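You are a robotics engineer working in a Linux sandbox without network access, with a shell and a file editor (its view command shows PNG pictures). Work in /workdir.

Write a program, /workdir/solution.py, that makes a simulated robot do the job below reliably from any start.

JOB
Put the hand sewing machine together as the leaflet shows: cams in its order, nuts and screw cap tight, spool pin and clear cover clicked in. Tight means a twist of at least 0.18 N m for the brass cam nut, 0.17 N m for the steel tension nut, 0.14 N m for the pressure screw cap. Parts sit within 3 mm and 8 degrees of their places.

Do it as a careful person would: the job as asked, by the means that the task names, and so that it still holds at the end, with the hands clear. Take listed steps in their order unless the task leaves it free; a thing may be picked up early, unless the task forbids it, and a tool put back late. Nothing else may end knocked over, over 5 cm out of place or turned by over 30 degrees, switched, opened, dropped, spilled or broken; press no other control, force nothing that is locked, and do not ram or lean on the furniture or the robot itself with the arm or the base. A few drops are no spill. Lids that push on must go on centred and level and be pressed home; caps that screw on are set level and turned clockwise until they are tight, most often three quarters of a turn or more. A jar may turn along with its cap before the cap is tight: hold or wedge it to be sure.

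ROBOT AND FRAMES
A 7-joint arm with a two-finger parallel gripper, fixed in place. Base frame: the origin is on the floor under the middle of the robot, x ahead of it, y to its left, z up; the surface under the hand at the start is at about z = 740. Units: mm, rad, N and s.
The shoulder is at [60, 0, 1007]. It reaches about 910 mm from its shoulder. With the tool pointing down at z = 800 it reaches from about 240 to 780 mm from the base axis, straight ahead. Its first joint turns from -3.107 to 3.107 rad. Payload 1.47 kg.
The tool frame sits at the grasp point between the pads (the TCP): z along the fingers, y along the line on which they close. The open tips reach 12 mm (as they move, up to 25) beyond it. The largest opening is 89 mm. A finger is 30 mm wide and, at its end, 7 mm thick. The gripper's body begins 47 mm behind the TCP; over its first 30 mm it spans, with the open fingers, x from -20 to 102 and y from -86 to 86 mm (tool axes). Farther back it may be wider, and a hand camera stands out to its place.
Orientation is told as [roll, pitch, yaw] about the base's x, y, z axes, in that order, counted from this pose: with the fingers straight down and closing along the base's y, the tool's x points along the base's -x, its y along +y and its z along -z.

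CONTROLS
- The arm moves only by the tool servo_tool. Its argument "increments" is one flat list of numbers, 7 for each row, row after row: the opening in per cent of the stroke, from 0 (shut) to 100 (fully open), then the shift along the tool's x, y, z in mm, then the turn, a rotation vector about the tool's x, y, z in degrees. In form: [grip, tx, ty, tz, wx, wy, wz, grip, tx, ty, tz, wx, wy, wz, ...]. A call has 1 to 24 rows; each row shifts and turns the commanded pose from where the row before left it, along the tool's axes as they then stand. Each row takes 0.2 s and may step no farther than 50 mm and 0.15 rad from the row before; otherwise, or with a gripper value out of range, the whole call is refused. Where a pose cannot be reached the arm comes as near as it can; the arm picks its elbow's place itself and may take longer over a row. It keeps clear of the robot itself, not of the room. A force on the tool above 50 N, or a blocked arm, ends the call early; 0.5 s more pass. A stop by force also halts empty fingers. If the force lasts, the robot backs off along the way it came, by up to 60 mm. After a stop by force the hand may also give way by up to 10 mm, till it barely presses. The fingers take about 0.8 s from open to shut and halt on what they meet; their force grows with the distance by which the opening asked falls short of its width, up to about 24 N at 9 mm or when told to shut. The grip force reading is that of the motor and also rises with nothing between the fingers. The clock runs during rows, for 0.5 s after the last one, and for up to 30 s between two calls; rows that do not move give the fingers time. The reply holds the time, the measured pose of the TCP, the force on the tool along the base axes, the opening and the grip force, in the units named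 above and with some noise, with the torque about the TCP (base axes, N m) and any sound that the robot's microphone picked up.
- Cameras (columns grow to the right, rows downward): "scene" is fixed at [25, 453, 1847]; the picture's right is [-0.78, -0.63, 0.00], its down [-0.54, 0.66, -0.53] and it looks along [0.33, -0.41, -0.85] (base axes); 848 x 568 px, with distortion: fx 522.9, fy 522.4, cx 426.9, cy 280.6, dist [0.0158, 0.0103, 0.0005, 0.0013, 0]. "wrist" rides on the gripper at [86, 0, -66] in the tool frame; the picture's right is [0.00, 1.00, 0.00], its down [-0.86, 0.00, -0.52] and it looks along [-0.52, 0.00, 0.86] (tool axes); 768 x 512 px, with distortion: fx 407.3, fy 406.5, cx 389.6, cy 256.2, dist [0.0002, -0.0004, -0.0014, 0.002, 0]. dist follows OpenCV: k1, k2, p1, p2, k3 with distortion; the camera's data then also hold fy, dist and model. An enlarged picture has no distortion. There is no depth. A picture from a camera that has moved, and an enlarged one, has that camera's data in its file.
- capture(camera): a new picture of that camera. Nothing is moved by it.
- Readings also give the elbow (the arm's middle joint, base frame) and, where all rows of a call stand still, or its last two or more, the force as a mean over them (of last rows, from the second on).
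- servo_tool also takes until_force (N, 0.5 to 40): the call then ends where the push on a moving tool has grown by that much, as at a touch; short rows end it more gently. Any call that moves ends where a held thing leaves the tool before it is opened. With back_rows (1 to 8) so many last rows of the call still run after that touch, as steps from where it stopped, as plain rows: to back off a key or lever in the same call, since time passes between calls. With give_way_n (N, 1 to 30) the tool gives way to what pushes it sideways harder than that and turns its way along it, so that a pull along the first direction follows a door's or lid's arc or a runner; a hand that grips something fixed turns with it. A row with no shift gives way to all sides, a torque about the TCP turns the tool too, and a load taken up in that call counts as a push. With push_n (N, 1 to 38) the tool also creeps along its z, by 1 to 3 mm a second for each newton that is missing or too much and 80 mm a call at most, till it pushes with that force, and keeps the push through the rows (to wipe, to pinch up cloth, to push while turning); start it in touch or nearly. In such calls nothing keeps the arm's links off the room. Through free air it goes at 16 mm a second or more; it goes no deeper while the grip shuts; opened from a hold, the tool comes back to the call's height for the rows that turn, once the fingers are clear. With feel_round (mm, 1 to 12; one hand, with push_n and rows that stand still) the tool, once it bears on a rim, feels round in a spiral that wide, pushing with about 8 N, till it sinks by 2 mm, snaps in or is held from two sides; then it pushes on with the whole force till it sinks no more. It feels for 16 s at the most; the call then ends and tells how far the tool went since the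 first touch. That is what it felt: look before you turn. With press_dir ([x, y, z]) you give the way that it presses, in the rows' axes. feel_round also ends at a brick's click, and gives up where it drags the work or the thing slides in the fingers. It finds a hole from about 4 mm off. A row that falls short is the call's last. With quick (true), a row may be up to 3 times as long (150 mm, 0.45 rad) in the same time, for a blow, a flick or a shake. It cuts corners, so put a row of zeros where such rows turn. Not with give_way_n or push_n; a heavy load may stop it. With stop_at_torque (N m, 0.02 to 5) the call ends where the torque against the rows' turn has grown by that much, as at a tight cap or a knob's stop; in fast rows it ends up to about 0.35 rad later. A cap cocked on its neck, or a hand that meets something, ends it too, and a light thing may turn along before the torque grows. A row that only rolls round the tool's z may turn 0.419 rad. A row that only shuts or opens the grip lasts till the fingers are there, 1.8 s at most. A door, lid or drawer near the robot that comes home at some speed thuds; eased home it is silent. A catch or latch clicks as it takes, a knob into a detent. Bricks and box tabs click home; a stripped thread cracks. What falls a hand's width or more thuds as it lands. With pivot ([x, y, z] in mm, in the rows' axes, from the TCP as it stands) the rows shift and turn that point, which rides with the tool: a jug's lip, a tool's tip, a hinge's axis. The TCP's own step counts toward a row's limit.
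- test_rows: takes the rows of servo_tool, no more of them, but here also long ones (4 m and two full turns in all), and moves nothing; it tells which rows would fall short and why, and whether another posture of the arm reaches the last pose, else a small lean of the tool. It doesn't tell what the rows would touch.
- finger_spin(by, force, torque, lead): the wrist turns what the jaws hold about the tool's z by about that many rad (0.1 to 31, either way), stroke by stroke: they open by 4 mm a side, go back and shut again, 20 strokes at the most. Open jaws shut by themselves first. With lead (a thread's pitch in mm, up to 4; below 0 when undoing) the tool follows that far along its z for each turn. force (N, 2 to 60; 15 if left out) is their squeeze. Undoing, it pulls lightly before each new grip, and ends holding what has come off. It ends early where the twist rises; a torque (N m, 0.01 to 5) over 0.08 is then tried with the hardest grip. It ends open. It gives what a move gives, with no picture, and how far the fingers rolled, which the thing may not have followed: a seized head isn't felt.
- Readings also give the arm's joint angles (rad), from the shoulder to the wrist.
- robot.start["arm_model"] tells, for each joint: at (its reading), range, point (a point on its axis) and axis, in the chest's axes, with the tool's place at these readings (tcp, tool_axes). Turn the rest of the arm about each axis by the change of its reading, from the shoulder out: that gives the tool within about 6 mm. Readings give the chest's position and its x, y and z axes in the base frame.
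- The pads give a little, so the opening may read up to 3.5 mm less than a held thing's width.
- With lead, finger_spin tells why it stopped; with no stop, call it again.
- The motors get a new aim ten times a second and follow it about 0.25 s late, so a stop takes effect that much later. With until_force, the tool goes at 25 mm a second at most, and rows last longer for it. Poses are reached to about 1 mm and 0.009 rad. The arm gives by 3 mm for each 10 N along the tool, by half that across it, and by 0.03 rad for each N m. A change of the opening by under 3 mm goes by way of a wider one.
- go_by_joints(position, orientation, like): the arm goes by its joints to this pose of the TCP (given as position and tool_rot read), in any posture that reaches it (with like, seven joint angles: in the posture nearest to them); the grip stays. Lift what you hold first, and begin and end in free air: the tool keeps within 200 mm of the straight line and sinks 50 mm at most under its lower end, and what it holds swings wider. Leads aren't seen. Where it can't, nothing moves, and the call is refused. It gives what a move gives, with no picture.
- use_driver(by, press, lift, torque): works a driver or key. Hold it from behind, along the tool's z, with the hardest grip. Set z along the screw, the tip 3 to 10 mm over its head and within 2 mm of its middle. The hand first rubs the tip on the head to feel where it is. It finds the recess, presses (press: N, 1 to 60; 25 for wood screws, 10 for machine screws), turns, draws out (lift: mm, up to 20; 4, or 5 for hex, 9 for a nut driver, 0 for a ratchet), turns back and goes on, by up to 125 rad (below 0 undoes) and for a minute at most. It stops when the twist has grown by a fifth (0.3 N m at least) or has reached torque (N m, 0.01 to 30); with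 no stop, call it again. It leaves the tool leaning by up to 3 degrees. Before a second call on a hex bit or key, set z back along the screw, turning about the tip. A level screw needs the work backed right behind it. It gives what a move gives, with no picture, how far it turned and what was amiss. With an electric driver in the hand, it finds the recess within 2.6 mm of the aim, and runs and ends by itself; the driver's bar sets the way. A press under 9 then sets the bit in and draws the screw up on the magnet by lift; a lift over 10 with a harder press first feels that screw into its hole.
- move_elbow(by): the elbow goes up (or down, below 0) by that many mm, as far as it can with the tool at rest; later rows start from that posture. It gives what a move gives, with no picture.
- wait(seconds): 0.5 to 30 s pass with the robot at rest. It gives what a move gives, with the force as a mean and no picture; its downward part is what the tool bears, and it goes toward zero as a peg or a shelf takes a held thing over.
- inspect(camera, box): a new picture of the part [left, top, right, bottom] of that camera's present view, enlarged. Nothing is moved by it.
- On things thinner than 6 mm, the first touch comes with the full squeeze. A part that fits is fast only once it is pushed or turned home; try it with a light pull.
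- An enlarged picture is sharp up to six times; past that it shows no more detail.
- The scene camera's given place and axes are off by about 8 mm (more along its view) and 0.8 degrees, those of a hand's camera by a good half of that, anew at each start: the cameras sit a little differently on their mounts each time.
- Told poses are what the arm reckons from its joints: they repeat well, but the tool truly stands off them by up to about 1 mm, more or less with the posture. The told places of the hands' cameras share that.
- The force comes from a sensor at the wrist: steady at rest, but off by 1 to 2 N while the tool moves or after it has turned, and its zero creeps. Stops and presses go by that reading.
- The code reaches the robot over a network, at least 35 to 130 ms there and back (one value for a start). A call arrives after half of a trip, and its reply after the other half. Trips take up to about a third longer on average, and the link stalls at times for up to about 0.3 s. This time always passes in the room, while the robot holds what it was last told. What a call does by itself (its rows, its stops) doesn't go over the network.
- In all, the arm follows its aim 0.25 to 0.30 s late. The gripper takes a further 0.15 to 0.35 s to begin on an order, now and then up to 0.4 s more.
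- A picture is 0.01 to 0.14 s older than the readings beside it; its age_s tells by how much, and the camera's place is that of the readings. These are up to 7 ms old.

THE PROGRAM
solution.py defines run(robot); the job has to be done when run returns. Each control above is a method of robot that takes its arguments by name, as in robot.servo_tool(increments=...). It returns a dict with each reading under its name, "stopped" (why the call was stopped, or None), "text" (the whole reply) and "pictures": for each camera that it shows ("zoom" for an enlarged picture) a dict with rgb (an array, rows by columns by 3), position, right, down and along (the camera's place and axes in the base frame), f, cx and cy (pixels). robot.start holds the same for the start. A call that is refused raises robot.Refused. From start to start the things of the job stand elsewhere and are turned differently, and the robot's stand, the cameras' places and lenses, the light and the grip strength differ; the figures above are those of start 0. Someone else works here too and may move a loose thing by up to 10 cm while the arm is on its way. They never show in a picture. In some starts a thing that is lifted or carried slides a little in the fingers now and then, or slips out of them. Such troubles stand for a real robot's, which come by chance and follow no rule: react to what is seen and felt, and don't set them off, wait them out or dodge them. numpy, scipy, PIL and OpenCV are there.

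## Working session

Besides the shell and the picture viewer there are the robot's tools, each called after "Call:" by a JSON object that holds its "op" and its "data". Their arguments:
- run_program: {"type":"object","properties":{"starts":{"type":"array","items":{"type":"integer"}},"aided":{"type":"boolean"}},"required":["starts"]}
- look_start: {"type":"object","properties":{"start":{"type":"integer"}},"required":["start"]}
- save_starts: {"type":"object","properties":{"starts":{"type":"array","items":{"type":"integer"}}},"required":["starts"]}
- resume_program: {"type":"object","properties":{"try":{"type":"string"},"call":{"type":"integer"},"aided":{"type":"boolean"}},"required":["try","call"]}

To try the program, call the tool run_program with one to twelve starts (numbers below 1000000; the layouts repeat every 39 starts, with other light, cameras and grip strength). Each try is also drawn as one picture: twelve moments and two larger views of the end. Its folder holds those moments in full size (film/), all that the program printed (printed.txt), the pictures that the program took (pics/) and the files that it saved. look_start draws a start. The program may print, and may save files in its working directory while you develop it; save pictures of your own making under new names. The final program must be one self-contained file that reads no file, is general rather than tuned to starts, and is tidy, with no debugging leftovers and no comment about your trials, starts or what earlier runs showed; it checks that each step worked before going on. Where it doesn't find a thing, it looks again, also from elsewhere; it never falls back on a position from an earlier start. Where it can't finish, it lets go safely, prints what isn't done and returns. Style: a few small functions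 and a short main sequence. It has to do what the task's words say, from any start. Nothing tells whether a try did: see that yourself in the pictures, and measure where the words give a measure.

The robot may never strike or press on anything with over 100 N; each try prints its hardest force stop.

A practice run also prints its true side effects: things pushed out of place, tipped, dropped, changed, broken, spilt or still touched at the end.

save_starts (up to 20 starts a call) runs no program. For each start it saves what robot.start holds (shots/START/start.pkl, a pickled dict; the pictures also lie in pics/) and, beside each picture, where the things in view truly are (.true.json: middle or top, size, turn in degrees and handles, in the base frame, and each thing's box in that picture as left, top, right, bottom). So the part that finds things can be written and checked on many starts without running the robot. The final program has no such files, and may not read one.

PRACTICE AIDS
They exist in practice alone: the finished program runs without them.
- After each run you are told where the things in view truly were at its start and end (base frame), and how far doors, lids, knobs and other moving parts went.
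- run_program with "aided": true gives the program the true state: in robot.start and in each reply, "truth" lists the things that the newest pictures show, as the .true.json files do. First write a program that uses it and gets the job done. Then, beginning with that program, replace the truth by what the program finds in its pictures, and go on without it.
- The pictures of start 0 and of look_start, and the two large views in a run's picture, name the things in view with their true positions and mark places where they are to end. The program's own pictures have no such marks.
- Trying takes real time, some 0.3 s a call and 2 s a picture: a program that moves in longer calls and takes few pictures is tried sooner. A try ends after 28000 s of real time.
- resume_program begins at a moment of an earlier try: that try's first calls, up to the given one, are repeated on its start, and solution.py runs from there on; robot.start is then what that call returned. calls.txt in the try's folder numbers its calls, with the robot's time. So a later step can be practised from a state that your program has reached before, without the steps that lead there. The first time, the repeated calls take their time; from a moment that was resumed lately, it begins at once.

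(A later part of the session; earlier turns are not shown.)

```bash
cd /workdir && cat src/e_bench.py src/f_plan.py
```

```text
# ---------------------------------------------------------------- the work place

LOOKOUTS = [(-370, -20, -0.45), (-150, -100, -0.1), (-200, 180, -0.55), (120, 180, -0.55), (150, -100, -0.1),
            (420, -40, -0.4), (420, 110, -0.55)]
SHEET = (0, 425, 0, 303, 4)         # the leaflet, from its lower left corner
ICONS = [(405, 265), (78, 197), (159, 197), (241, 197), (323, 198)]  # where its five cam steps show their parts


class Part:
    """A loose part: its frame when last seen, places where it proved not to be, and headings that were blocked."""

    def __init__(self, kind):
        self.kind, self.frame, self.not_at, self.shunned = kind, None, [], []


class Bench:
    """What is known of the machine, the trays and the parts."""

    def __init__(self, arm):
        self.arm, self.loose, self.built, self.stands = arm, [Part(kind) for kind in KINDS], [], []
        arm.grip(STROKE)
        arm.move([*arm.point[:2], max(arm.point[2], TRAVEL + 50)])
        self.machine = self.find_machine()
        views = self.look_around()
        self.sheet, self.cams = read_leaflet(arm, self.machine)
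        self.study(views)

    def find_machine(self):
        for side in (np.clip(azimuth(self.arm.point), 0, 0.7), 0.9, -0.3, 0.3):
            eye = np.r_[SHOULDER[:2], TABLE + 600] + turn(side) @ [400, 0, 0]
            machine, count = find_marks(self.arm.look_from(eye, side, -0.6))
            if count >= 12:
                return find_marks(self.arm.look_from(machine.out(0, 0, 480), machine.yaw + QUARTER, -0.65))[0]
        raise Failed('the machine was not found')

    def look_around(self):
        """Pictures of the whole table, taken with the hand open; they also calibrate the camera."""
        arm, machine = self.arm, self.machine
        views = [arm.look_from(machine.out(u, 0, 485), machine.yaw + QUARTER + askew, lean)
                 for u, askew, lean in ((0, 0, -0.65), (80, -1.2, -0.55), (-100, 1.2, -0.55))]
        views += [arm.look_from(machine.out(u, v, 490), azimuth(machine.out(u, v, 0)), lean) for u, v, lean in LOOKOUTS]
        arm.mount, self.machine, _ = calibrate(views, arm.mount, machine)
        return views

    def study(self, views):
        """Find the trays and the loose parts."""
        bodies = [box(self.machine, *size) for size in MACHINE] + [box(self.sheet, *SHEET)] + self.built
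        for view in views:
            for corners in [body.corners() for body in bodies] + [view.tool.out(corners) for corners in HAND]:
                view.hide(corners)
        bare = self.machine.out(grid(np.arange(-220, 220, 5), np.r_[-220:-130:5, 130:300:5], 0))
        self.white = np.nanmedian(tint(mosaic(views, bare)), (0, 1))
        self.trays = find_trays(views, self.machine, self.white)
        self.assign(self.sightings(views))

    def on_floor(self, points):
        """The points, set down on the table or on the tray that lies there."""
        in_tray = sum((np.abs(tray.into(points))[..., :2] < TRAY).all(-1) for tray in self.trays)
        return points * [1, 1, 0] + np.multiply.outer(self.machine.origin[2] + TRAY_FLOOR * in_tray, UP)

    def sightings(self, views):
        """The likeliest frames of each loose part, as (score, part's number, frame)."""
        points = self.on_floor(self.machine.out(grid(np.arange(BENCH[0] + 5, BENCH[1]), np.arange(BENCH[2] + 5, BENCH[3]), 0)))
        room = np.min([np.abs(Block(tray, TRAY[0] - 2, TRAY[1] - 2, 99).distance(points)) for tray in self.trays], 0)
        mosaics, found = {}, []
        for number, part in enumerate(self.loose):
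            level = round((part.kind.edges[0, 0, 2] + part.kind.perch) / 3) * 3
            if level not in mosaics:
                mosaics[level] = mosaic(views, points + level * UP)
            score, turns = likeness(part.kind, mosaics[level], self.white)
            for at in list(zip(*peaks(np.where(room > part.kind.radius - 2, score, -9), -0.2, 25)))[:8]:
                doubt = sum(np.linalg.norm((points[at] - place)[:2]) < 10 for place in part.not_at)
                frame = Frame(points[at] + part.kind.perch * UP, self.machine.axes @ turn(wrap(turns[at], np.pi)))
                found.append((score[at] - 0.25 * doubt, number, frame))
        return found

    def assign(self, sightings):
        """Give each part a place of its own, so that together they fit best."""
        sites, frames, scores = [], {}, np.full((len(self.loose), len(sightings) + len(self.loose)), -0.2)
        for score, number, frame in sorted(sightings, key=lambda sighting: -sighting[0]):
            site = next((k for k, other in enumerate(sites) if np.linalg.norm((frame.origin - other)[:2]) < 20), len(sites))
            sites += [frame.origin] * (site == len(sites))
            if score > scores[number, site]:
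                scores[number, site], frames[number, site] = score, frame
        for number, site in zip(*linear_sum_assignment(scores, maximize=True)):
            self.loose[number].frame = frames.get((number, site))

    def obstacles(self):
        """Everything that the hand must keep off, but for the floor."""
        machine = self.machine
        blocks = [box(machine, *size) for size in MACHINE] + self.built + self.stands
        blocks += [Block(Frame(machine.out(u, 0, 0), machine.axes), 0, 0, top, radius) for u, radius, top in POSTS]
        blocks += [box(machine, -900, 900, 350, 500, 900), box(machine, 680, 800, -500, 500, 900),
                   box(self.sheet, *SHEET), Block(Frame(SHOULDER * [1, 1, 0], np.eye(3)), 0, 0, 1090, 80)]
        for tray, side in product(self.trays, (-1, 1)):
            blocks += [Block(tray.nudged([side * (TRAY[0] - 2.5), 0, 0], np.zeros(3)), 3, TRAY[1], TRAY_RIM),
                       Block(tray.nudged([0, side * (TRAY[1] - 2.5), 0], np.zeros(3)), TRAY[0], 3, TRAY_RIM)]
        return blocks + [block for part in self.loose if part.frame for block in bulk(part.kind, part.frame)]

    def floors(self):
        """The table and the trays' floors, a little sunk, since the fingertips may come close to them."""
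        return [box(self.machine, *BENCH, -2)] + [Block(tray, *TRAY, TRAY_FLOOR - 2) for tray in self.trays]

    def free_spot(self):
        """The roomiest place within easy reach to set a part down."""
        points = self.on_floor(self.machine.out(grid(np.arange(-430, 560, 10), np.arange(-180, 260, 10), 0)).reshape(-1, 3))
        room = np.min([block.distance(points) for block in self.obstacles()], 0)
        awkward = np.abs(np.linalg.norm((points - SHOULDER)[:, :2], axis=1) - 450)
        return points[np.argmax(np.minimum(room, 65) - 0.02 * awkward - np.maximum(awkward - 150, 0))]


def read_icons(view, sheet):
    """How badly the cams' colours fit the icons at best, the leaflet's frame there, and the cams' order."""
    colours = tint(cv2.GaussianBlur(view.sample(sheet.out(grid(np.arange(-100, 500), np.arange(0, 300), 0))), (9, 7), 0))[..., :2]
    colours = np.nan_to_num(colours - np.nanmedian(colours[:, 100:450], (0, 1)), nan=9)
    unlike = np.array([cv2.erode(np.linalg.norm(colours - kind.colour[:2], axis=2), np.ones((9, 9))) for kind in CAMS])
    best = (np.inf,)
    for du, dv in product(range(-150, 80, 2), range(-14, 15, 2)):
        cost = np.array([unlike[:, v + dv, 100 + u + du] for u, v in ICONS])
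        steps, order = linear_sum_assignment(cost)
        best = min(best, (cost[steps, order].max(), du, dv, list(order)))
    return best[0], Frame(sheet.out(*best[1:3], 0), sheet.axes), [CAMS[k] for k in best[3]]


def read_leaflet(arm, machine):
    """The frame of the leaflet, which leans behind the right tray, and the cams in its order."""
    sheet = machine.chain(Frame([238, 158, 0], Rotation.from_euler('x', 1.02).as_matrix()))
    for u, v in ((430, 20), (380, -20), (480, 40)):
        arm.look_from(machine.out(u, v, 520), machine.yaw + QUARTER, -0.9)
        error, *found = read_icons(arm.look_at(sheet.out(200, 200, 0), 190), sheet)
        if error < 0.45:
            return found
    raise Failed('the leaflet could not be read')


# ---------------------------------------------------------------- choosing a grasp
# A grasp is a heading and a lean of the hand, and the place of the part's foot in the tool frame. The part stays
# upright, so the hand has the same lean where it picks the part up and where it puts it down.

Grasp = namedtuple('Grasp', 'heading lean foot last_heading')
GAP = 7.0                           # the fingers open this much wider than a part
WRIST = 2.6                         # the hand turns this far either way
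NOTCH = QUARTER / 9


def fingertip(opening):
    """How far the fingertips reach beyond the tool's origin."""
    return np.sqrt(55 ** 2 - (opening / 2 - 8.5) ** 2) - 29.8


def hand(opening):
    """Spheres that cover the hand, as rows of centre and radius in the tool frame."""
    tip, y = fingertip(opening), opening / 2
    half = [(x, y + 3.5, tip - z, 3.5) for x in (-11.5, -4, 4, 11.5) for z in (3.5, 13)]
    half += [(x, y + 7.5, tip - z, 7.5) for x in (-8, 8) for z in (27, 40)]
    half += [(0, y + 22, tip - 62, 17), (0, 40, -67, 20), (0, 12, -67, 20), (0, 25, -110, 38), (82, 6, -74, 22),
             (55, 0, -100, 20), (-40, 15, -132, 30), (0, 0, -180, 50), (0, 0, -250, 56)]
    return np.concatenate([half, np.multiply(half, [1, -1, 1, 1])])


def clearance(blocks, spheres, place, feet, heading, lean):
    """The room around the hand with each of `feet` at `place`; far below zero where the arm cannot do it."""
    axes = attitude(heading, lean)
    points = place - feet @ axes.T
    wrist, elbow, _ = skeleton(points[0], heading, lean)
    if not SHORTEST < np.linalg.norm(wrist - SHOULDER) < LONGEST - 1 or abs(heading - azimuth(wrist)) > WRIST:
        return np.full(len(feet), -99.0)
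    centres = points[:, None] + np.r_[spheres[:, :3] @ axes.T, np.linspace(wrist, elbow, 4) - points[0]]
    radii = np.r_[spheres[:, 3], np.full(4, 42)]
    return np.min([block.distance(centres) - radii for block in blocks], (0, 2))


def options(blocks, kind, place, yaw, feet, lean):
    """The headings, in notches from `yaw`, and the room that each grasp has at each of them."""
    notches = round((azimuth(place) - yaw) / NOTCH) + np.arange(-15, 16)
    near = [block for block in blocks if block.distance(place + 100 * UP) < 260]
    spheres = hand(2 * kind.radius + GAP)
    return notches, np.array([clearance(near, spheres, place, feet, yaw + n * NOTCH, lean) for n in notches])


def plan(bench, part, goal, period, upright=False, shunned=()):
    """The best grasp that takes a part to the frame `goal`, turned to within `period` of it, or None."""
    kind, best = part.kind, (-np.inf, None)
    blocks = bench.obstacles() + bench.floors()
    lowest = max(kind.grip[0], 0.5 + bench.on_floor(part.frame.origin)[2] - part.frame.origin[2])
    shifts, levels = np.array(list(product([0] if upright else [0, -4, 4, -8, 8, -11, 11], np.linspace(lowest, kind.grip[1], 4)))).T
    for lean in [0.0] if upright else sorted(np.arange(-9, 8) / 10, key=abs):
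        if best[0] > 4.5 - 4 * abs(lean):
            break
        feet = np.outer(shifts, [1, 0, 0]) - np.outer(levels, UP @ attitude(0, lean)) + fingertip(2 * kind.radius) * UP
        firsts, first_room = options(blocks, kind, part.frame.origin, part.frame.yaw, feet, lean)
        lasts, last_room = options(blocks, kind, goal.origin, goal.yaw, feet, lean)
        first, last = part.frame.yaw + NOTCH * firsts[:, None, None], goal.yaw + NOTCH * lasts[None, :, None]
        room = np.minimum(first_room[:, None], last_room[None] + 2)
        merit = np.minimum(room, 4.5) + np.clip(room - 4.5, 0, 10) / 50 - 4 * abs(lean) - 0.08 * np.abs(shifts)
        merit -= (levels - lowest) / (kind.grip[1] - lowest + 1) + 0.1 * (first - azimuth(part.frame.origin)) ** 2
        merit -= 0.1 * (last - azimuth(goal.origin)) ** 2 + 2 * sum(np.abs(wrap(first - h, np.pi)) < 0.4 for h in shunned)
        allowed = (room > 1.5) & ((firsts[:, None, None] - lasts[None, :, None]) % max(round(period / NOTCH), 1) == 0)
        merit[~allowed | (kind is HANDLE) & (firsts[:, None, None] % 18 != 0)] = -np.inf
        i, j, k = np.unravel_index(merit.argmax(), merit.shape)
        if merit[i, j, k] > best[0]:
            best = (merit[i, j, k], Grasp(first[i, 0, 0], lean, feet[k], last[0, j, 0]))
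    return best[1]
```

```bash
cd /workdir && cat src/g_skills.py src/h_job.py dev/tail.py build.sh
```

```text
# ---------------------------------------------------------------- handling a part
# A hold is the part's frame within the tool frame.

def check_hold(arm, kind):
    if not -2 - 0.3 * kind.radius < arm.width - 2 * kind.radius < 2.5:
        raise Failed(f'the {kind.name} is not in the fingers')


def sight(bench, part, grasp):
    """Hover over a part, and measure it from close by."""
    arm, kind = bench.arm, part.kind
    arm.opening = 2 * kind.radius + GAP
    arm.travel(part.frame.origin - attitude(*grasp[:2]) @ grasp.foot + 85 * UP, *grasp[:2])
    view = arm.look_at(part.frame.origin + kind.height / 2 * UP, 28 + kind.radius + kind.height / 3 + 15 * (kind is PLATE))
    frame, support = locate(kind, view, part.frame, part.frame, (14, 14, 0, 0, 0, 0.3 * bool(kind.period)))
    if support < 0.4 or discord(kind, view.sample(frame.out(rim(kind.patch, kind.edges[0, 0, 2]))), bench.white).mean() > 0.9:
        part.not_at.append(part.frame.origin)
        raise Failed(f'the {kind.name} is not where it was seen')
    return frame


def pick(bench, part, grasp):
    """Take a part up; returns the hold."""
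    arm, frame = bench.arm, sight(bench, part, grasp)
    heading = grasp.heading + wrap(frame.yaw - part.frame.yaw) * (part.kind is not PIN)
    point, part.frame = frame.origin - attitude(heading, grasp.lean) @ grasp.foot, frame
    above = part.kind.height - part.kind.grip[0] + 14
    arm.steer(point + above * UP, heading, grasp.lean)
    arm.sink(arm.tool.origin[2] - point[2], 5)
    if arm.tool.origin[2] > point[2] + 2:
        part.shunned.append(heading)
        raise Failed(f'the way to the {part.kind.name} is blocked')
    arm.grip(0)
    check_hold(arm, part.kind)
    hold = Frame(arm.tool.into(frame.origin) * [1, 0, 1], arm.tool.axes.T @ frame.axes)
    if part.kind.perch or part.kind is PIN:
        bench.stands += [block._replace(height=part.kind.perch or 15) for block in bulk(part.kind, Frame(bench.on_floor(frame.origin), frame.axes))]
    part.frame = None
    arm.move(arm.point + 25 * UP, step=12)
    return hold


def feel_hold(arm, kind, hold):
    """The hold as it is now, since a part may slide in the fingers."""
    check_hold(arm, kind)
    pivot = Frame(arm.tool.out(hold.origin[0], 0, fingertip(arm.width) - 6), turn(arm.heading))
    view = arm.look_at(arm.tool.chain(hold).origin + min(kind.height / 2, 25) * UP, 38)
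    frame, support = locate(kind, view, arm.tool.chain(hold), pivot, (6, 0.9, 6, 0, 0.15, 0.15 * bool(kind.period)))
    return Frame(arm.tool.into(frame.origin), arm.tool.axes.T @ frame.axes) if support > 0.35 else hold


def pose_for(goal, period, hold, near):
    """The tool's pose, with a heading close to `near`, that puts a held part at `goal`."""
    heading, lean = bearing(goal.axes @ hold.axes.T, near)
    heading = near + (wrap(heading - near, period) if period else 0)
    return goal.origin - attitude(heading, lean) @ hold.origin, heading, lean


def present(arm, kind, hold, goal, period, heading):
    """Carry a part to `goal`, which lies in free air; returns the hold."""
    arm.travel(*pose_for(Frame(goal.origin + 8 * UP, goal.axes), period, hold, heading))
    hold = feel_hold(arm, kind, hold)
    arm.steer(*pose_for(goal, period, hold, heading))
    check_hold(arm, kind)
    return hold


def release(arm):
    arm.grip(arm.width + GAP - 1)
    arm.move(arm.point + 24 * UP, step=12)


def set_down(bench, part, hold, place, heading):
    arm = bench.arm
    hold = present(arm, part.kind, hold, Frame(place + 15 * UP, np.eye(3)), 0, heading)
    arm.sink(20, 3)
    part.frame = Frame(np.r_[arm.tool.out(hold.origin)[:2], place[2]], turn(arm.tool.chain(hold).yaw))
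    release(arm)


# ---------------------------------------------------------------- fitting the parts
# A seat has its part's place in the machine's frame, the level at which the part's foot meets the post or hole,
# how far above its place the part may be let go, the turn to within which it must be aligned, and how it is fitted.

Seat = namedtuple('Seat', 'kind place mouth slack period fit')


def lift_of(bench, seat, hold):
    """How far the held part's foot is above its seat."""
    return bench.machine.into(bench.arm.tool.out(hold.origin))[2] - seat.place[2]


def thread_on(bench, seat, hold):
    """Lower a part on to its post or into its hole, feeling for the way where it catches."""
    arm = bench.arm
    for _ in range(3):
        arm.sink(lift_of(bench, seat, hold) - max(seat.slack - 5, -1))
        if lift_of(bench, seat, hold) > seat.slack:
            arm.press(8, feel_round=3)
        check_hold(arm, seat.kind)
        if lift_of(bench, seat, hold) <= seat.slack:
            return
    raise Failed(f'the {seat.kind.name} does not go on')


def click_in(bench, seat, hold):
    thread_on(bench, seat, hold)
    for force in (18, 28):
        if 'snap' in bench.arm.heard:
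            return
        bench.arm.press(force)
    if 'snap' not in bench.arm.heard:
        raise Failed(f'the {seat.kind.name} did not click')


def screw_on(bench, seat, hold):
    """Run a nut down in light strokes, and tighten it with the full grip."""
    arm = bench.arm
    thread_on(bench, seat, hold)
    width, ahead, seated = arm.width, azimuth(arm.point), arm.point[2] - lift_of(bench, seat, hold)
    for _ in range(24):
        arm.grip(width + 6)
        arm.roll(ahead + 1.9, 0.41)
        arm.grip(width - 5.5)
        start = arm.heading
        if not arm.roll(ahead - 1.5, 0.41, stop_at_torque=0.11):
            arm.grip(0)
            if not arm.roll(arm.heading - 0.8, 0.05, stop_at_torque=TIGHT):
                return
        arm.move(arm.point - UP * np.clip((start - arm.heading) / (2 * np.pi), 0, max(arm.point[2] - seated, 0)))
    raise Failed(f'the {seat.kind.name} does not tighten')


def slide_on(bench, seat, hold):
    """Push the handle along the crank's pin."""
    arm, inward = bench.arm, -bench.machine.axes[:, 0]
    for _ in range(3):
        way = bench.machine.into(arm.tool.out(hold.origin))[0] - seat.place[0]
        if way < 2:
            return
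        if not arm.move(arm.point + (way + 1) * inward, step=4, until_force=8):
            arm.servo([np.zeros(6)] * 3, push_n=8, feel_round=3, press_dir=(inward @ arm.axes).tolist())
            arm.resync()
    raise Failed('the handle does not go on')


def seats(cams):
    """The leaflet's steps, in their order."""
    steps = [(CASE, (*WELL, 40), 54.7, 13.5, 0, thread_on), (BOBBIN, (*WELL, 42), 55, 12.5, 0, thread_on),
             (PLATE, (*WELL, 54.7), BED, 2, QUARTER, thread_on)]
    steps += [(kind, (SHAFT, 0, 224 + 8 * k), 277, 2, QUARTER, thread_on) for k, kind in enumerate(cams)]
    steps += [(BRASS_NUT, (SHAFT, 0, 264), 277, 8.5, 0, screw_on), (COVER, (SHAFT, 0, 224), 277, 4, 0, click_in),
              (DISC, (TENSION, 0, 225), 262, 9, 0, thread_on), (DISC, (TENSION, 0, 229.5), 262, 9, 0, thread_on),
              (CUP, (TENSION, 0, 234), 262, 4, 0, thread_on), (CAP, (STUD, 0, 225), 237, 6.5, 0, screw_on),
              (STEEL_NUT, (TENSION, 0, 250), 262, 8.5, 0, screw_on), (PIN, (PIN_HOLE, 0, 210.6), 223, 6, 0, click_in),
              (FELT, (PIN_HOLE, 0, 225), 291, 14, 0, thread_on), (SPOOL, (PIN_HOLE, 0, 230), 291, 4, 0, thread_on),
              (HANDLE, (223, -58, 129.2), 0, 0, 2 * np.pi, slide_on)]
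    return [Seat(*step) for step in steps]


def seat_frame(bench, seat, *shift):
    return Frame(bench.machine.out(np.add(seat.place, shift or 0)), bench.machine.axes)


def grasp_for(bench, part, seat):
    """A grasp that takes a part to its seat; the part is first moved to a better place if there is none."""
    goal = seat_frame(bench, seat, 0, 0, seat.slack + 5 * (seat.place[2] < BED))
    for _ in range(2):
        grasp = plan(bench, part, goal, seat.period, seat.fit is screw_on, part.shunned)
        if grasp:
            return grasp
        place = bench.free_spot()
        grasp = plan(bench, part, Frame(place, np.eye(3)), 0, shunned=part.shunned)
        if grasp:
            set_down(bench, part, pick(bench, part, grasp), place, grasp.last_heading)
    raise Failed(f'the {part.kind.name} cannot be grasped')


def check_seat(bench, seat):
    """Look whether the part that was let go sits in its place."""
    arm, kind, goal = bench.arm, BARE_PIN if seat.kind is PIN else seat.kind, seat_frame(bench, seat)
    arm.move(within_reach(arm.point + 60 * UP, arm.heading, arm.lean))
    view = arm.look_at(goal.origin + (kind.height / 2 + 5) * UP, 25 + kind.radius + kind.height / 3)
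    frame, support = locate(kind, view, goal, goal, (1.9, 1.9, 12, 0, 0, 0.05 * bool(seat.period)))
    return frame, support


def install(bench, part, seat):
    arm = bench.arm
    if not part.frame:
        raise Failed(f'the {part.kind.name} was not found')
    grasp = grasp_for(bench, part, seat)
    hold = pick(bench, part, grasp)
    start = seat_frame(bench, seat, *((58, 0, 0) if seat.kind is HANDLE else (0, 0, seat.mouth - seat.place[2] + 9)))
    hold = present(arm, BARE_PIN if seat.kind is PIN else seat.kind, hold, start, seat.period, grasp.last_heading)
    arm.heard = ''
    seat.fit(bench, seat, hold)
    release(arm)
    check_seat(bench, seat)
    bench.loose.remove(part)
    bench.built += bulk(seat.kind, seat_frame(bench, seat))[:1]


def recover(bench):
    """Back off, lay down whatever is held, and look at everything again."""
    arm = bench.arm
    if arm.opening < arm.width - 3 and arm.width > 4:
        arm.move(arm.point + 40 * UP, step=12)
        place = bench.free_spot()
        arm.travel(place + 90 * UP, azimuth(place), arm.lean)
        arm.sink(90, 3)
        release(arm)
    arm.rise()
    arm.grip(STROKE)
    bench.study(bench.look_around())


def run(robot):
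    bench = Bench(Arm(robot))
    for seat in seats(bench.cams):
        for _ in range(4):
            try:
                install(bench, next(part for part in bench.loose if part.kind is seat.kind), seat)
                break
            except Failed as trouble:
                print(trouble)
                recover(bench)
        else:
            return
    bench.arm.rise()


# ======================= development only =======================
import time, pickle, traceback, sys
np.set_printoptions(suppress=True, precision=1, linewidth=200)
LOG = open('log.txt', 'w'); SHOTS = []; STATE = dict(truth={}, t=0, t0=time.time(), call=0)
NAME={'bobbin':'orange bobbin','cover plate':'bobbin cover plate','clear cover':'clear cam cover','screw cap':'pressure screw cap','spool felt':'red spool felt','thread spool':'teal thread spool','crank handle':'wooden crank handle'}
def tn(k): return NAME.get(k.name,k.name.replace(' cam',' stitch cam') if k.name.endswith('cam') else k.name)
def log(*a): print('%6.1f #%d'%(STATE['t'],STATE['call']),*a,file=LOG,flush=True)
class Spy:
    def __init__(s,r): s.r=r; s.start=r.start; s.Refused=r.Refused
    def __getattr__(s,n):
        def f(**k):
            try: r=getattr(s.r,n)(**k)
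            except s.Refused as e: log('REFUSED',n,str(e)[:200]); raise
            STATE['call']+=1; STATE['t']=r.get('time_s',STATE['t'])
            if r.get('pictures'): STATE['truth']=r.get('truth',[])
            if 'position' in r:
                t=[l for l in r['text'].split('\n')[8:] if not l.startswith(('chest','joint','elbow','stops so'))]
                t=' / '.join(t).replace("the force on the tool changed by as much as was asked; the commanded pose now lies on the row's line, as far along as the tool got",'touch').replace('; the commanded pose is now the measured one','')
                o={a:b for a,b in k.items() if a not in('increments','position','orientation','like','press_dir')}
                log('   .',n[:5],len(k.get('increments',[]))//7,o or '',np.array(r['position']),'F',np.array(r['wrist_force']),'Tz',r['wrist_torque'][2],'w',r['gripper_width'],r['grip_force'],'j',np.array(r['joint angles'])[[2,4,6]],'|',t[:260])
            return r
        return f
def spy(name):
    def wrap_(g):
        inner=globals()[name]; globals()[name]=lambda *a,**k: g(inner,*a,**k)
    return wrap_
@spy('locate')
def _(f,kind,view,expected,pivot,spread,*a,**k):
    out=f(kind,view,expected,pivot,spread,*a,**k); fr,sup=out[:2]; who=sys._getframe(2).f_code.co_name
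    d=(fr.origin-expected.origin)@pivot.axes; rv=np.degrees(Rotation.from_matrix(fr.axes@expected.axes.T).as_rotvec()@pivot.axes)
    tt=[t for t in STATE['truth'] if t['name']==tn(kind)]; tr=''
    if tt:
        t=min(tt,key=lambda t:np.linalg.norm(fr.origin-t['centre'])); tr='truth-fit %s tilt %s'%((np.array(t['centre'])-fr.out(0,0,kind.height/2))@pivot.axes,t['tilt'])
    log('LOC',who,kind.name,'d',d,'rot',rv,'sup %.2f'%sup,tr)
    im=view.rgb.copy()
    for F,c in((expected,(255,0,0)),(fr,(0,255,0))):
        for p in view.pixel(outline(kind,F,view.eye.origin)[:,0]): cv2.circle(im,(int(np.clip(p[0],-99,999)*16),int(np.clip(p[1],-99,999)*16)),30,c,-1,cv2.LINE_AA,4)
    im=cv2.resize(im,(384,256),interpolation=cv2.INTER_AREA)
    for c,w in(((0,0,0),3),((255,255,0),1)): cv2.putText(im,'#%d %s %s %.2f'%(STATE['call'],who,kind.name,sup),(2,14),0,0.5,c,w,cv2.LINE_AA)
    cv2.imwrite('loc_%04d_%s_%s.jpg'%(STATE['call'],who,kind.name.replace(' ','')),im[:,:,::-1])
    pickle.dump(dict(kind=kind.name,tool=tuple(view.tool),eye=tuple(view.eye),expected=tuple(expected),pivot=tuple(pivot),spread=spread,found=tuple(fr),sup=sup,truth=tt,call=STATE['call'],who=who,white=STATE.get('white')),open('loc_%04d.pkl'%STATE['call'],'wb'))
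    return out
@spy('plan')
def _(f,bench,part,*a,**k):
    g=f(bench,part,*a,**k); log('PLAN',part.kind.name,bench.machine.into(part.frame.origin),g and 'h %.2f lean %.1f foot %s last %.2f'%(g[0]-azimuth(part.frame.origin),g[1],g[2],wrap(g[3]-bench.machine.yaw))); return g
@spy('install')
def _(f,bench,part,seat):
    log('=== INSTALL',seat.kind.name,'real %d'%(time.time()-STATE['t0'])); STATE['bench']=bench
    try: return f(bench,part,seat)
    except Failed as e: log('FAILED',e); raise
@spy('lift_of')
def _(f,bench,seat,hold):
    v=f(bench,seat,hold)
    if STATE.get('lift')!=(STATE['call']): log('     lift %.1f xy'%v,bench.machine.into(bench.arm.tool.out(hold.origin))[:2]-seat.place[:2])
    STATE['lift']=STATE['call']; return v
_study=Bench.study
def study(self,views):
    got=[]; self.assign=lambda s:(got.extend(s),Bench.assign(self,s)); _study(self,views); STATE['white']=self.white; del self.assign
    log('STUDY',self.machine.origin,'%.2f'%np.degrees(self.machine.yaw),self.arm.mount.origin,[c.name[0] for c in self.cams])
    log('  ',[(p.kind.name,p.frame and self.machine.into(p.frame.origin)[:2].round().tolist(),p.frame and [round(float(max([s for s,n,f in got if self.loose[n] is p and (np.linalg.norm(f.origin-p.frame.origin)<9)==w]+[-1])),2) for w in (True,False)]) for p in self.loose])
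    pickle.dump(dict(machine=tuple(self.machine),sheet=tuple(self.sheet),trays=[tuple(t) for t in self.trays],mount=tuple(self.arm.mount),tools=[tuple(v.tool) for v in views],loose=[(p.kind.name,p.frame and tuple(p.frame)) for p in self.loose]),open('study_%04d.pkl'%STATE['call'],'wb'))
    im=np.nan_to_num(mosaic(views,self.machine.out(grid(np.arange(-500,620,1.2),np.arange(340,-250,-1.2),14)))).clip(0,255).astype(np.uint8)
    for p in self.loose:
        if p.frame:
            q=self.machine.into(p.frame.origin); q=(int((q[0]+500)/1.2),int((340-q[1])/1.2)); cv2.circle(im,q,2,(255,0,255),-1); cv2.putText(im,p.kind.name[:9],(q[0]-20,q[1]-16),0,0.38,(0,0,255),1,cv2.LINE_AA)
    cv2.imwrite('study_%04d.jpg'%STATE['call'],im[:,:,::-1])
Bench.study=study
_run=run
def run(robot):
    try: _run(Spy(robot))
    except Exception: log(traceback.format_exc()); print(traceback.format_exc()[-600:])
    b=STATE.get('bench'); log('END real %d'%(time.time()-STATE['t0']),b and [p.kind.name for p in b.loose])
#!/bin/bash
cd /workdir; cat src/*.py > solution.py; if [ "$1" != final ]; then cat dev/tail.py $1 >> solution.py; fi; python3 -c "import ast;ast.parse(open('solution.py').read())" && wc -l solution.py
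```

```bash
cd /workdir && grep -v '   \. ' runs/018_start7/log.txt | cut -c1-230 | head -170
```

```text
  49.1 #42 STUDY [434.4 -66.3 740. ] -89.98 [ 86.6   0.4 -67.4] ['b', 'y', 'r', 'w', 'g']
  49.1 #42    [('blue cam', [-366.0, -65.0], [0.7, -1.0]), ('green cam', [-283.0, -143.0], [0.31, -1.0]), ('red cam', [-437.0, -18.0], [0.55, 0.31]), ('white cam', [-273.0, -50.0], [0.92, 0.34]), ('yellow cam', [-348.0, 98.0], [0.
  49.1 #42 === INSTALL bobbin case real 79
  49.1 #42 PLAN bobbin case [-197.  177.    0.] h -0.06 lean 0.2 foot [ 1.7  0.  32.9] last -3.14
  70.4 #46 LOC sight bobbin case d [ 1.1 -0.  -0. ] rot [ 0. -0. -0.] sup 0.59 truth-fit [-0.4  0.7 -0.5] tilt 0
  84.0 #54 LOC feel_hold bobbin case d [-0.9  0.  -0.5] rot [ 0.   0.3 -0. ] sup 0.68 truth-fit [ 1.6 -0.1  0.4] tilt 0
  85.0 #55      lift 23.9 xy [0.2 0.3]
  86.6 #56      lift 7.9 xy [ 0.7 -0.3]
  90.5 #60 LOC check_seat bobbin case d [ 0.2 -0.4 -2.3] rot [ 0.  0. -0.] sup 0.57 truth-fit [-1.1  1.   0.8] tilt 0
  90.5 #60 === INSTALL bobbin real 126
  90.5 #60 PLAN bobbin [-413. -131.    0.] h 0.61 lean 0.2 foot [-2.9  0.  30.6] last 2.97
  97.1 #64 LOC sight bobbin d [0.6 0.4 0. ] rot [-0. -0.  0.] sup 1.00 truth-fit [-1.   0.3  0.5] tilt 0
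 109.4 #72 LOC feel_hold bobbin d [-0.5 -0.   0.2] rot [0.  0.3 0. ] sup 0.89 truth-fit [ 0.7 -0.1  0.3] tilt 0
 110.4 #73      lift 22.5 xy [0.2 0.2]
 112.2 #74      lift 10.1 xy [0.3 0.3]
 115.8 #78 LOC check_seat bobbin d [-0.1  0.2 -0.8] rot [-0. -0.  0.] sup 1.00 truth-fit [-0.8  0.4  0.3] tilt 0
 115.8 #78 === INSTALL cover plate real 160
 115.8 #78 PLAN cover plate [-264.   34.    9.] h -0.45 lean 0.2 foot [ 2.5  0.  37.4] last -3.14
 123.0 #82 LOC sight cover plate d [ 0.   5.5 -0. ] rot [-0. -0. -0.] sup 0.53 truth-fit [-0.3 -4.8  0. ] tilt 0
 136.1 #90 LOC feel_hold cover plate d [-0.7 -0.   0. ] rot [-0.  -0.1 -0.1] sup 0.52 truth-fit [-4.2 -0.2 -0.1] tilt 0
 137.2 #91      lift 14.4 xy [-0.4 -0.1]
 138.9 #92      lift 2.2 xy [-0.9  0.5]
 147.5 #93      lift 2.4 xy [ 1.7 -0.1]
 148.6 #94      lift 2.4 xy [ 1.3 -0.2]
 155.0 #95      lift 2.0 xy [3.3 0.1]
 155.8 #96      lift 1.8 xy [ 3.3 -0. ]
 159.6 #100 LOC check_seat cover plate d [ 0.6 -0.7  8.6] rot [0.  0.  0.2] sup 0.23 truth-fit [ 8.5  1.3 -5.2] tilt 9
 159.6 #100 === INSTALL blue cam real 223
 159.6 #100 PLAN blue cam [-366.  -65.    9.] h 0.80 lean 0.0 foot [ 0.   0.  25.3] last 0.35
 166.9 #104 LOC sight blue cam d [-0.3  0.7 -0. ] rot [ 0.   0.  -0.8] sup 0.88 truth-fit [0.5 0.8 0. ] tilt 0
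 180.0 #112 LOC feel_hold blue cam d [-0.5 -0.  -0.5] rot [-0.  -0.4 -0.1] sup 0.84 truth-fit [ 1.3  0.3 -0. ] tilt 0
 181.1 #113      lift 62.6 xy [0.2 0.6]
 185.0 #114      lift 0.5 xy [-0.3  0.4]
 189.2 #118 LOC check_seat blue cam d [0.  0.5 0.4] rot [-0.  0.  0.] sup 0.69 truth-fit [0.  0.1 0.6] tilt 0
 189.2 #118 === INSTALL yellow cam real 253
 189.2 #118 PLAN yellow cam [-348.   98.    9.] h -0.54 lean 0.0 foot [ 0.   0.  25.3] last 1.57
 195.2 #122 LOC sight yellow cam d [-0.1  0.3 -0. ] rot [ 0.  0. -0.] sup 0.94 truth-fit [-0.2  0.4  0. ] tilt 0
 208.8 #130 LOC feel_hold yellow cam d [-0.6 -0.  -0.5] rot [-0.   0.6 -0.3] sup 0.76 truth-fit [ 0.1 -0.6  0.8] tilt 0
 210.8 #132      lift 54.5 xy [0.1 0.3]
 214.2 #133      lift 0.6 xy [-0.4  0.4]
 218.2 #137 LOC check_seat yellow cam d [-0.3  0.4  0.9] rot [-0.  -0.   0.1] sup 0.74 truth-fit [0.4 0.1 0.2] tilt 0
 218.2 #137 === INSTALL red cam real 285
 218.2 #137 PLAN red cam [-437.  -18.    0.] h 0.33 lean 0.0 foot [ 0.   0.  25.3] last 0.87
 224.2 #141 LOC sight red cam d [-0.4  1.3 -0. ] rot [ 0.   0.  -0.6] sup 0.92 truth-fit [-0.5  0.7  0. ] tilt 0
 236.7 #149 LOC feel_hold red cam d [-0.6  0.  -0.2] rot [ 0.  -0.4 -0.1] sup 0.91 truth-fit [0.6 0.6 0.7] tilt 0
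 237.8 #150      lift 46.0 xy [0.1 0.1]
 240.8 #151      lift 0.7 xy [-0.1  0.1]
 244.6 #155 LOC check_seat red cam d [ 0.1 -0.   0.1] rot [-0.  -0.  -0.1] sup 0.74 truth-fit [-0.   0.6  0.9] tilt 0
 244.6 #155 === INSTALL white cam real 314
 244.6 #155 PLAN white cam [-273.  -50.    9.] h -0.04 lean 0.0 foot [ 0.   0.  25.3] last 1.22
 250.7 #159 LOC sight white cam d [0.1 0.  0. ] rot [-0.   0.   1.9] sup 0.92 truth-fit [0.2 0.7 0. ] tilt 0
 263.0 #167 LOC feel_hold white cam d [-0.1  0.  -0. ] rot [-0.   0.6  0.1] sup 0.85 truth-fit [-0.7 -0.1 -1.4] tilt 0
 264.1 #168      lift 38.6 xy [0.3 0.1]
 266.7 #169      lift 0.7 xy [0.3 0.2]
 270.7 #173 LOC check_seat white cam d [0.3 0.  0.7] rot [-0.   0.   0.1] sup 0.81 truth-fit [-0.3  0.5  0.4] tilt 0
 270.7 #173 === INSTALL green cam real 343
 270.7 #173 PLAN green cam [-283. -143.    9.] h 0.12 lean 0.0 foot [ 0.   0.  25.3] last 1.05
 277.1 #177 LOC sight green cam d [ 0.   1.1 -0. ] rot [ 0. -0. -3.] sup 0.96 truth-fit [0.4 0.4 0. ] tilt 0
 291.1 #185 LOC feel_hold green cam d [-0.9  0.  -0.3] rot [-0.  -0.2 -0.4] sup 0.92 truth-fit [0.7 0.2 0.8] tilt 0
 292.3 #186      lift 30.8 xy [-0.2 -0. ]
 294.9 #187      lift 0.4 xy [-0.3  0. ]
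 298.2 #191 LOC check_seat green cam d [-0.1  0.2 -0. ] rot [ 0.  -0.   0.3] sup 0.86 truth-fit [0.2 0.4 1.1] tilt 0
 298.2 #191 === INSTALL brass cam nut real 376
 298.2 #191 PLAN brass cam nut [358.  52.   9.] h -0.44 lean 0.0 foot [ 0.  0. 28.] last 1.05
 303.9 #195 LOC sight brass cam nut d [-0.6 -0.2 -0. ] rot [ 0. -0. -0.] sup 0.70 truth-fit [ 0.3  0.6 -0.5] tilt 0
 315.9 #203 LOC feel_hold brass cam nut d [ 0.1 -0.  -0. ] rot [ 0.  -1.3  0. ] sup 0.87 truth-fit [-0.2 -0.1 -1.3] tilt 0
 316.9 #204      lift 21.7 xy [-0.   0.4]
 318.9 #205      lift 7.1 xy [0.3 0.1]
 432.1 #270 LOC check_seat brass cam nut d [-0.   0.1  0.5] rot [-0. -0.  0.] sup 0.77 truth-fit [0.1 0.4 0. ] tilt 0
 432.1 #270 === INSTALL clear cover real 579
 432.1 #270 PLAN clear cover [527.  54.   0.] h 0.07 lean -0.2 foot [-7.5  0.  59.2] last 1.05
 439.5 #274 LOC sight clear cover d [0.5 0.1 0. ] rot [ 0. -0.  0.] sup 0.51 truth-fit [ 0.2  0.3 -0.5] tilt 0
 454.6 #284 LOC feel_hold clear cover d [0.2 0.1 0.9] rot [ 0.  -0.1  0. ] sup 0.45 truth-fit [-0.   0.4 -0.8] tilt 0
 457.4 #287      lift 61.9 xy [-0.3  0. ]
 461.5 #288      lift 2.1 xy [0.1 0.1]
 464.9 #292 LOC check_seat clear cover d [ 0.1 -0.2 -2.8] rot [-0.  0. -0.] sup 0.52 truth-fit [-0.   0.7  4.3] tilt 0
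 464.9 #292 === INSTALL tension disc real 606
 464.9 #292 PLAN tension disc [331. -94.  16.] h 0.08 lean 0.0 foot [ 0.   0.  22.9] last 1.40
 471.8 #296 LOC sight tension disc d [-0.5 -0.5  0. ] rot [-0.  0.  0.] sup 0.77 truth-fit [ 1.2  1.  -0.2] tilt 0
 483.4 #304 LOC feel_hold tension disc d [-0.7  0.   0. ] rot [ 0.   2.4 -0. ] sup 0.53 truth-fit [2.2 0.6 0.1] tilt 1
 484.5 #305      lift 46.6 xy [0.2 0.2]
 486.1 #306      lift 36.6 xy [0.2 0.1]
 491.4 #307      lift 1.5 xy [ 0.  -1.3]
 495.1 #311 LOC check_seat tension disc d [0.4 0.  1.5] rot [-0.  0.  0.] sup 0.84 truth-fit [-0.3  0.6 -1.8] tilt 0
 495.1 #311 === INSTALL tension disc real 644
 495.1 #311 PLAN tension disc [ 331. -159.   16.] h 0.38 lean 0.0 foot [ 0.   0.  22.9] last 1.40
 502.6 #315 LOC sight tension disc d [-0.5  0.4  0. ] rot [-0.  0.  0.] sup 0.79 truth-fit [ 1.1  1.  -0.2] tilt 0
 514.1 #323 LOC feel_hold tension disc d [ 0.6 -0.   0.9] rot [ 0.   3.8 -0. ] sup 0.69 truth-fit [ 0.   0.4 -1.2] tilt 1
 515.1 #324      lift 42.2 xy [ 0.3 -0.1]
 517.7 #325      lift 4.0 xy [ 0.4 -0. ]
 521.1 #329 LOC check_seat tension disc d [ 0.2 -0.1  1.7] rot [-0.  0.  0.] sup 0.83 truth-fit [-0.2  0.7 -1.4] tilt 0
 521.1 #329 === INSTALL spring cup real 667
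 521.1 #329 PLAN spring cup [   5. -193.    0.] h -0.67 lean 0.3 foot [ 1.7  0.  30.5] last 1.40
 526.5 #333 LOC sight spring cup d [-0.1 -0.7  0. ] rot [ 0. -0. -0.] sup 0.64 truth-fit [0.7 0.3 0. ] tilt 0
 538.7 #342 LOC feel_hold spring cup d [-0.4 -0.1  0.3] rot [0. 0. 0.] sup 0.75 truth-fit [ 0.4 -0.2 -1.1] tilt 0
 539.7 #343      lift 37.5 xy [-0.1  0.1]
 542.4 #344      lift 0.8 xy [ 0.2 -0. ]
 546.5 #348 LOC check_seat spring cup d [0.2 0.1 1. ] rot [-0.  0.  0.] sup 0.65 truth-fit [-0.1  0.5 -0. ] tilt 0
 546.5 #348 === INSTALL screw cap real 693
 546.5 #348 PLAN screw cap [-145.  143.    0.] h 0.02 lean 0.0 foot [ 0.   0.  35.1] last 1.57
 553.2 #352 LOC sight screw cap d [ 0.  -0.5  0. ] rot [-0.  0.  0.] sup 0.75 
 565.2 #360 LOC feel_hold screw cap d [-0.7  0.1 -0.9] rot [-0.   0.4  0. ] sup 0.75 
 566.2 #361      lift 21.0 xy [-0.1 -0.3]
 568.1 #362      lift 3.0 xy [0.2 0.1]
 623.3 #397 LOC check_seat screw cap d [ 0.3  0.1 -0.6] rot [ 0.  0. -0.] sup 0.83 
 623.3 #397 === INSTALL steel tension nut real 820
 623.3 #397 PLAN steel tension nut [371. 113.   9.] h -0.14 lean 0.0 foot [ 0.   0.  32.6] last 1.40
 629.5 #401 LOC sight steel tension nut d [ 0.2 -0.1 -0. ] rot [ 0. -0. -0.] sup 0.68 
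 643.7 #411 LOC feel_hold steel tension nut d [-0.3  0.  -0.6] rot [-0.  -0.9 -0. ] sup 0.84 
 644.7 #412      lift 20.2 xy [0.4 0.1]
 646.7 #413      lift 6.7 xy [-0.  -0.4]
 758.9 #478 LOC check_seat steel tension nut d [-0.2 -0.3  1.1] rot [-0. -0.  0.] sup 0.63 
 758.9 #478 === INSTALL spool pin real 1022
 758.9 #478 PLAN spool pin [414.  98.   9.] h -0.08 lean 0.0 foot [ 0.  0. 55.] last 1.22
 765.0 #482 LOC sight spool pin d [1.4 0.1 0. ] rot [0.  0.  0.1] sup 0.95 
 779.2 #490 LOC feel_hold spool pin d [ 0.1  0.1 -0.3] rot [-0.  -0.3 -0. ] sup 0.56 
 780.4 #491      lift 21.4 xy [-0.3 -0.4]
 782.5 #492      lift 4.5 xy [0.1 0.3]
 787.8 #497 LOC check_seat spool pin d [-0.1  0.  -0.3] rot [-0. -0.  0.] sup 0.90 
 787.8 #497 === INSTALL spool felt real 1070
 787.8 #497 PLAN spool felt [331. -30.  16.] h -0.02 lean 0.0 foot [ 0.   0.  22.6] last 0.87
 793.2 #501 LOC sight spool felt d [ 0.6  0.2 -0. ] rot [ 0. -0. -0.] sup 0.82 truth-fit [ 0.   0.3 -0.5] tilt 0
 807.2 #511 LOC feel_hold spool felt d [-0.9 -0.  -0.3] rot [ 0.   0.3 -0. ] sup 0.61 truth-fit [0.6 0.7 1. ] tilt 1
 808.3 #512      lift 74.9 xy [ 0.1 -0.1]
 812.3 #513      lift 8.3 xy [0.2 0.3]
 815.6 #517 LOC check_seat spool felt d [-0.   0.6 -0. ] rot [-0.  0.  0.] sup 0.69 truth-fit [-0.9  0.  -0.5] tilt 0
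 815.6 #517 === INSTALL thread spool real 1109
 815.6 #517 PLAN thread spool [415.  34.   9.] h -0.01 lean 0.0 foot [ 0.   0.  50.8] last 1.22
 820.9 #521 LOC sight thread spool d [ 11.  -13.6   0. ] rot [ 0.  0. -0.] sup 0.08 truth-fit [-30.3 -59.9   0. ] tilt 0
 820.9 #521 FAILED the thread spool is not where it was seen
 862.7 #553 STUDY [434.4 -66.5 740.4] -90.03 [ 86.7   0.4 -67.5] ['b', 'y', 'r', 'w', 'g']
 862.7 #553    [('thread spool', [395.0, -40.0], [0.97, 0.16]), ('crank handle', [415.0, -158.0], [0.63, 0.28])]
 862.7 #553 === INSTALL thread spool real 1178
 862.7 #553 PLAN thread spool [395. -40.   9.] h 0.07 lean 0.0 foot [ 0.   0.  50.8] last 1.22
 873.9 #557 LOC sight thread spool d [0.2 0.6 0. ] rot [ 0. -0. -0.] sup 0.75 truth-fit [ 0.3  0.2 -0.4] tilt 0
 886.0 #565 LOC feel_hold thread spool d [-0.7  0.   1. ] rot [-0.   3.9  0. ] sup 0.60 truth-fit [-1.2  0.3 -1.6] tilt 0
 888.7 #568      lift 69.6 xy [-0.4  0.4]
 893.0 #569      lift 1.9 xy [-0.4 -0.7]
 897.1 #573 LOC check_seat thread spool d [-0.  -0.2  0.7] rot [ 0. -0. -0.] sup 0.77 truth-fit [-0.1 -0.1 -1.1] tilt 0
 897.1 #573 === INSTALL crank handle real 1214
 897.1 #573 PLAN crank handle [ 415. -158.    9.] h -0.42 lean 0.0 foot [ 0.   0.  31.6] last 0.00
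 902.8 #577 LOC sight crank handle d [-0.3  0.3  0. ] rot [-0.   0.   0.1] sup 0.89 truth-fit [0.8 0.5 0.1] tilt 90
 916.2 #585 LOC feel_hold crank handle d [-0.2 -0.   0.2] rot [-0.   0.5  0.1] sup 0.82 truth-fit [ 0.7 -0.  -0.4] tilt 90
 924.2 #591 LOC check_seat crank handle d [-0.6  0.1  1.1] rot [-0.  -0.   0.1] sup 0.83 truth-fit [-0.9  0.6 -3.3] tilt 90
 925.8 #592 END real 1240 []
```

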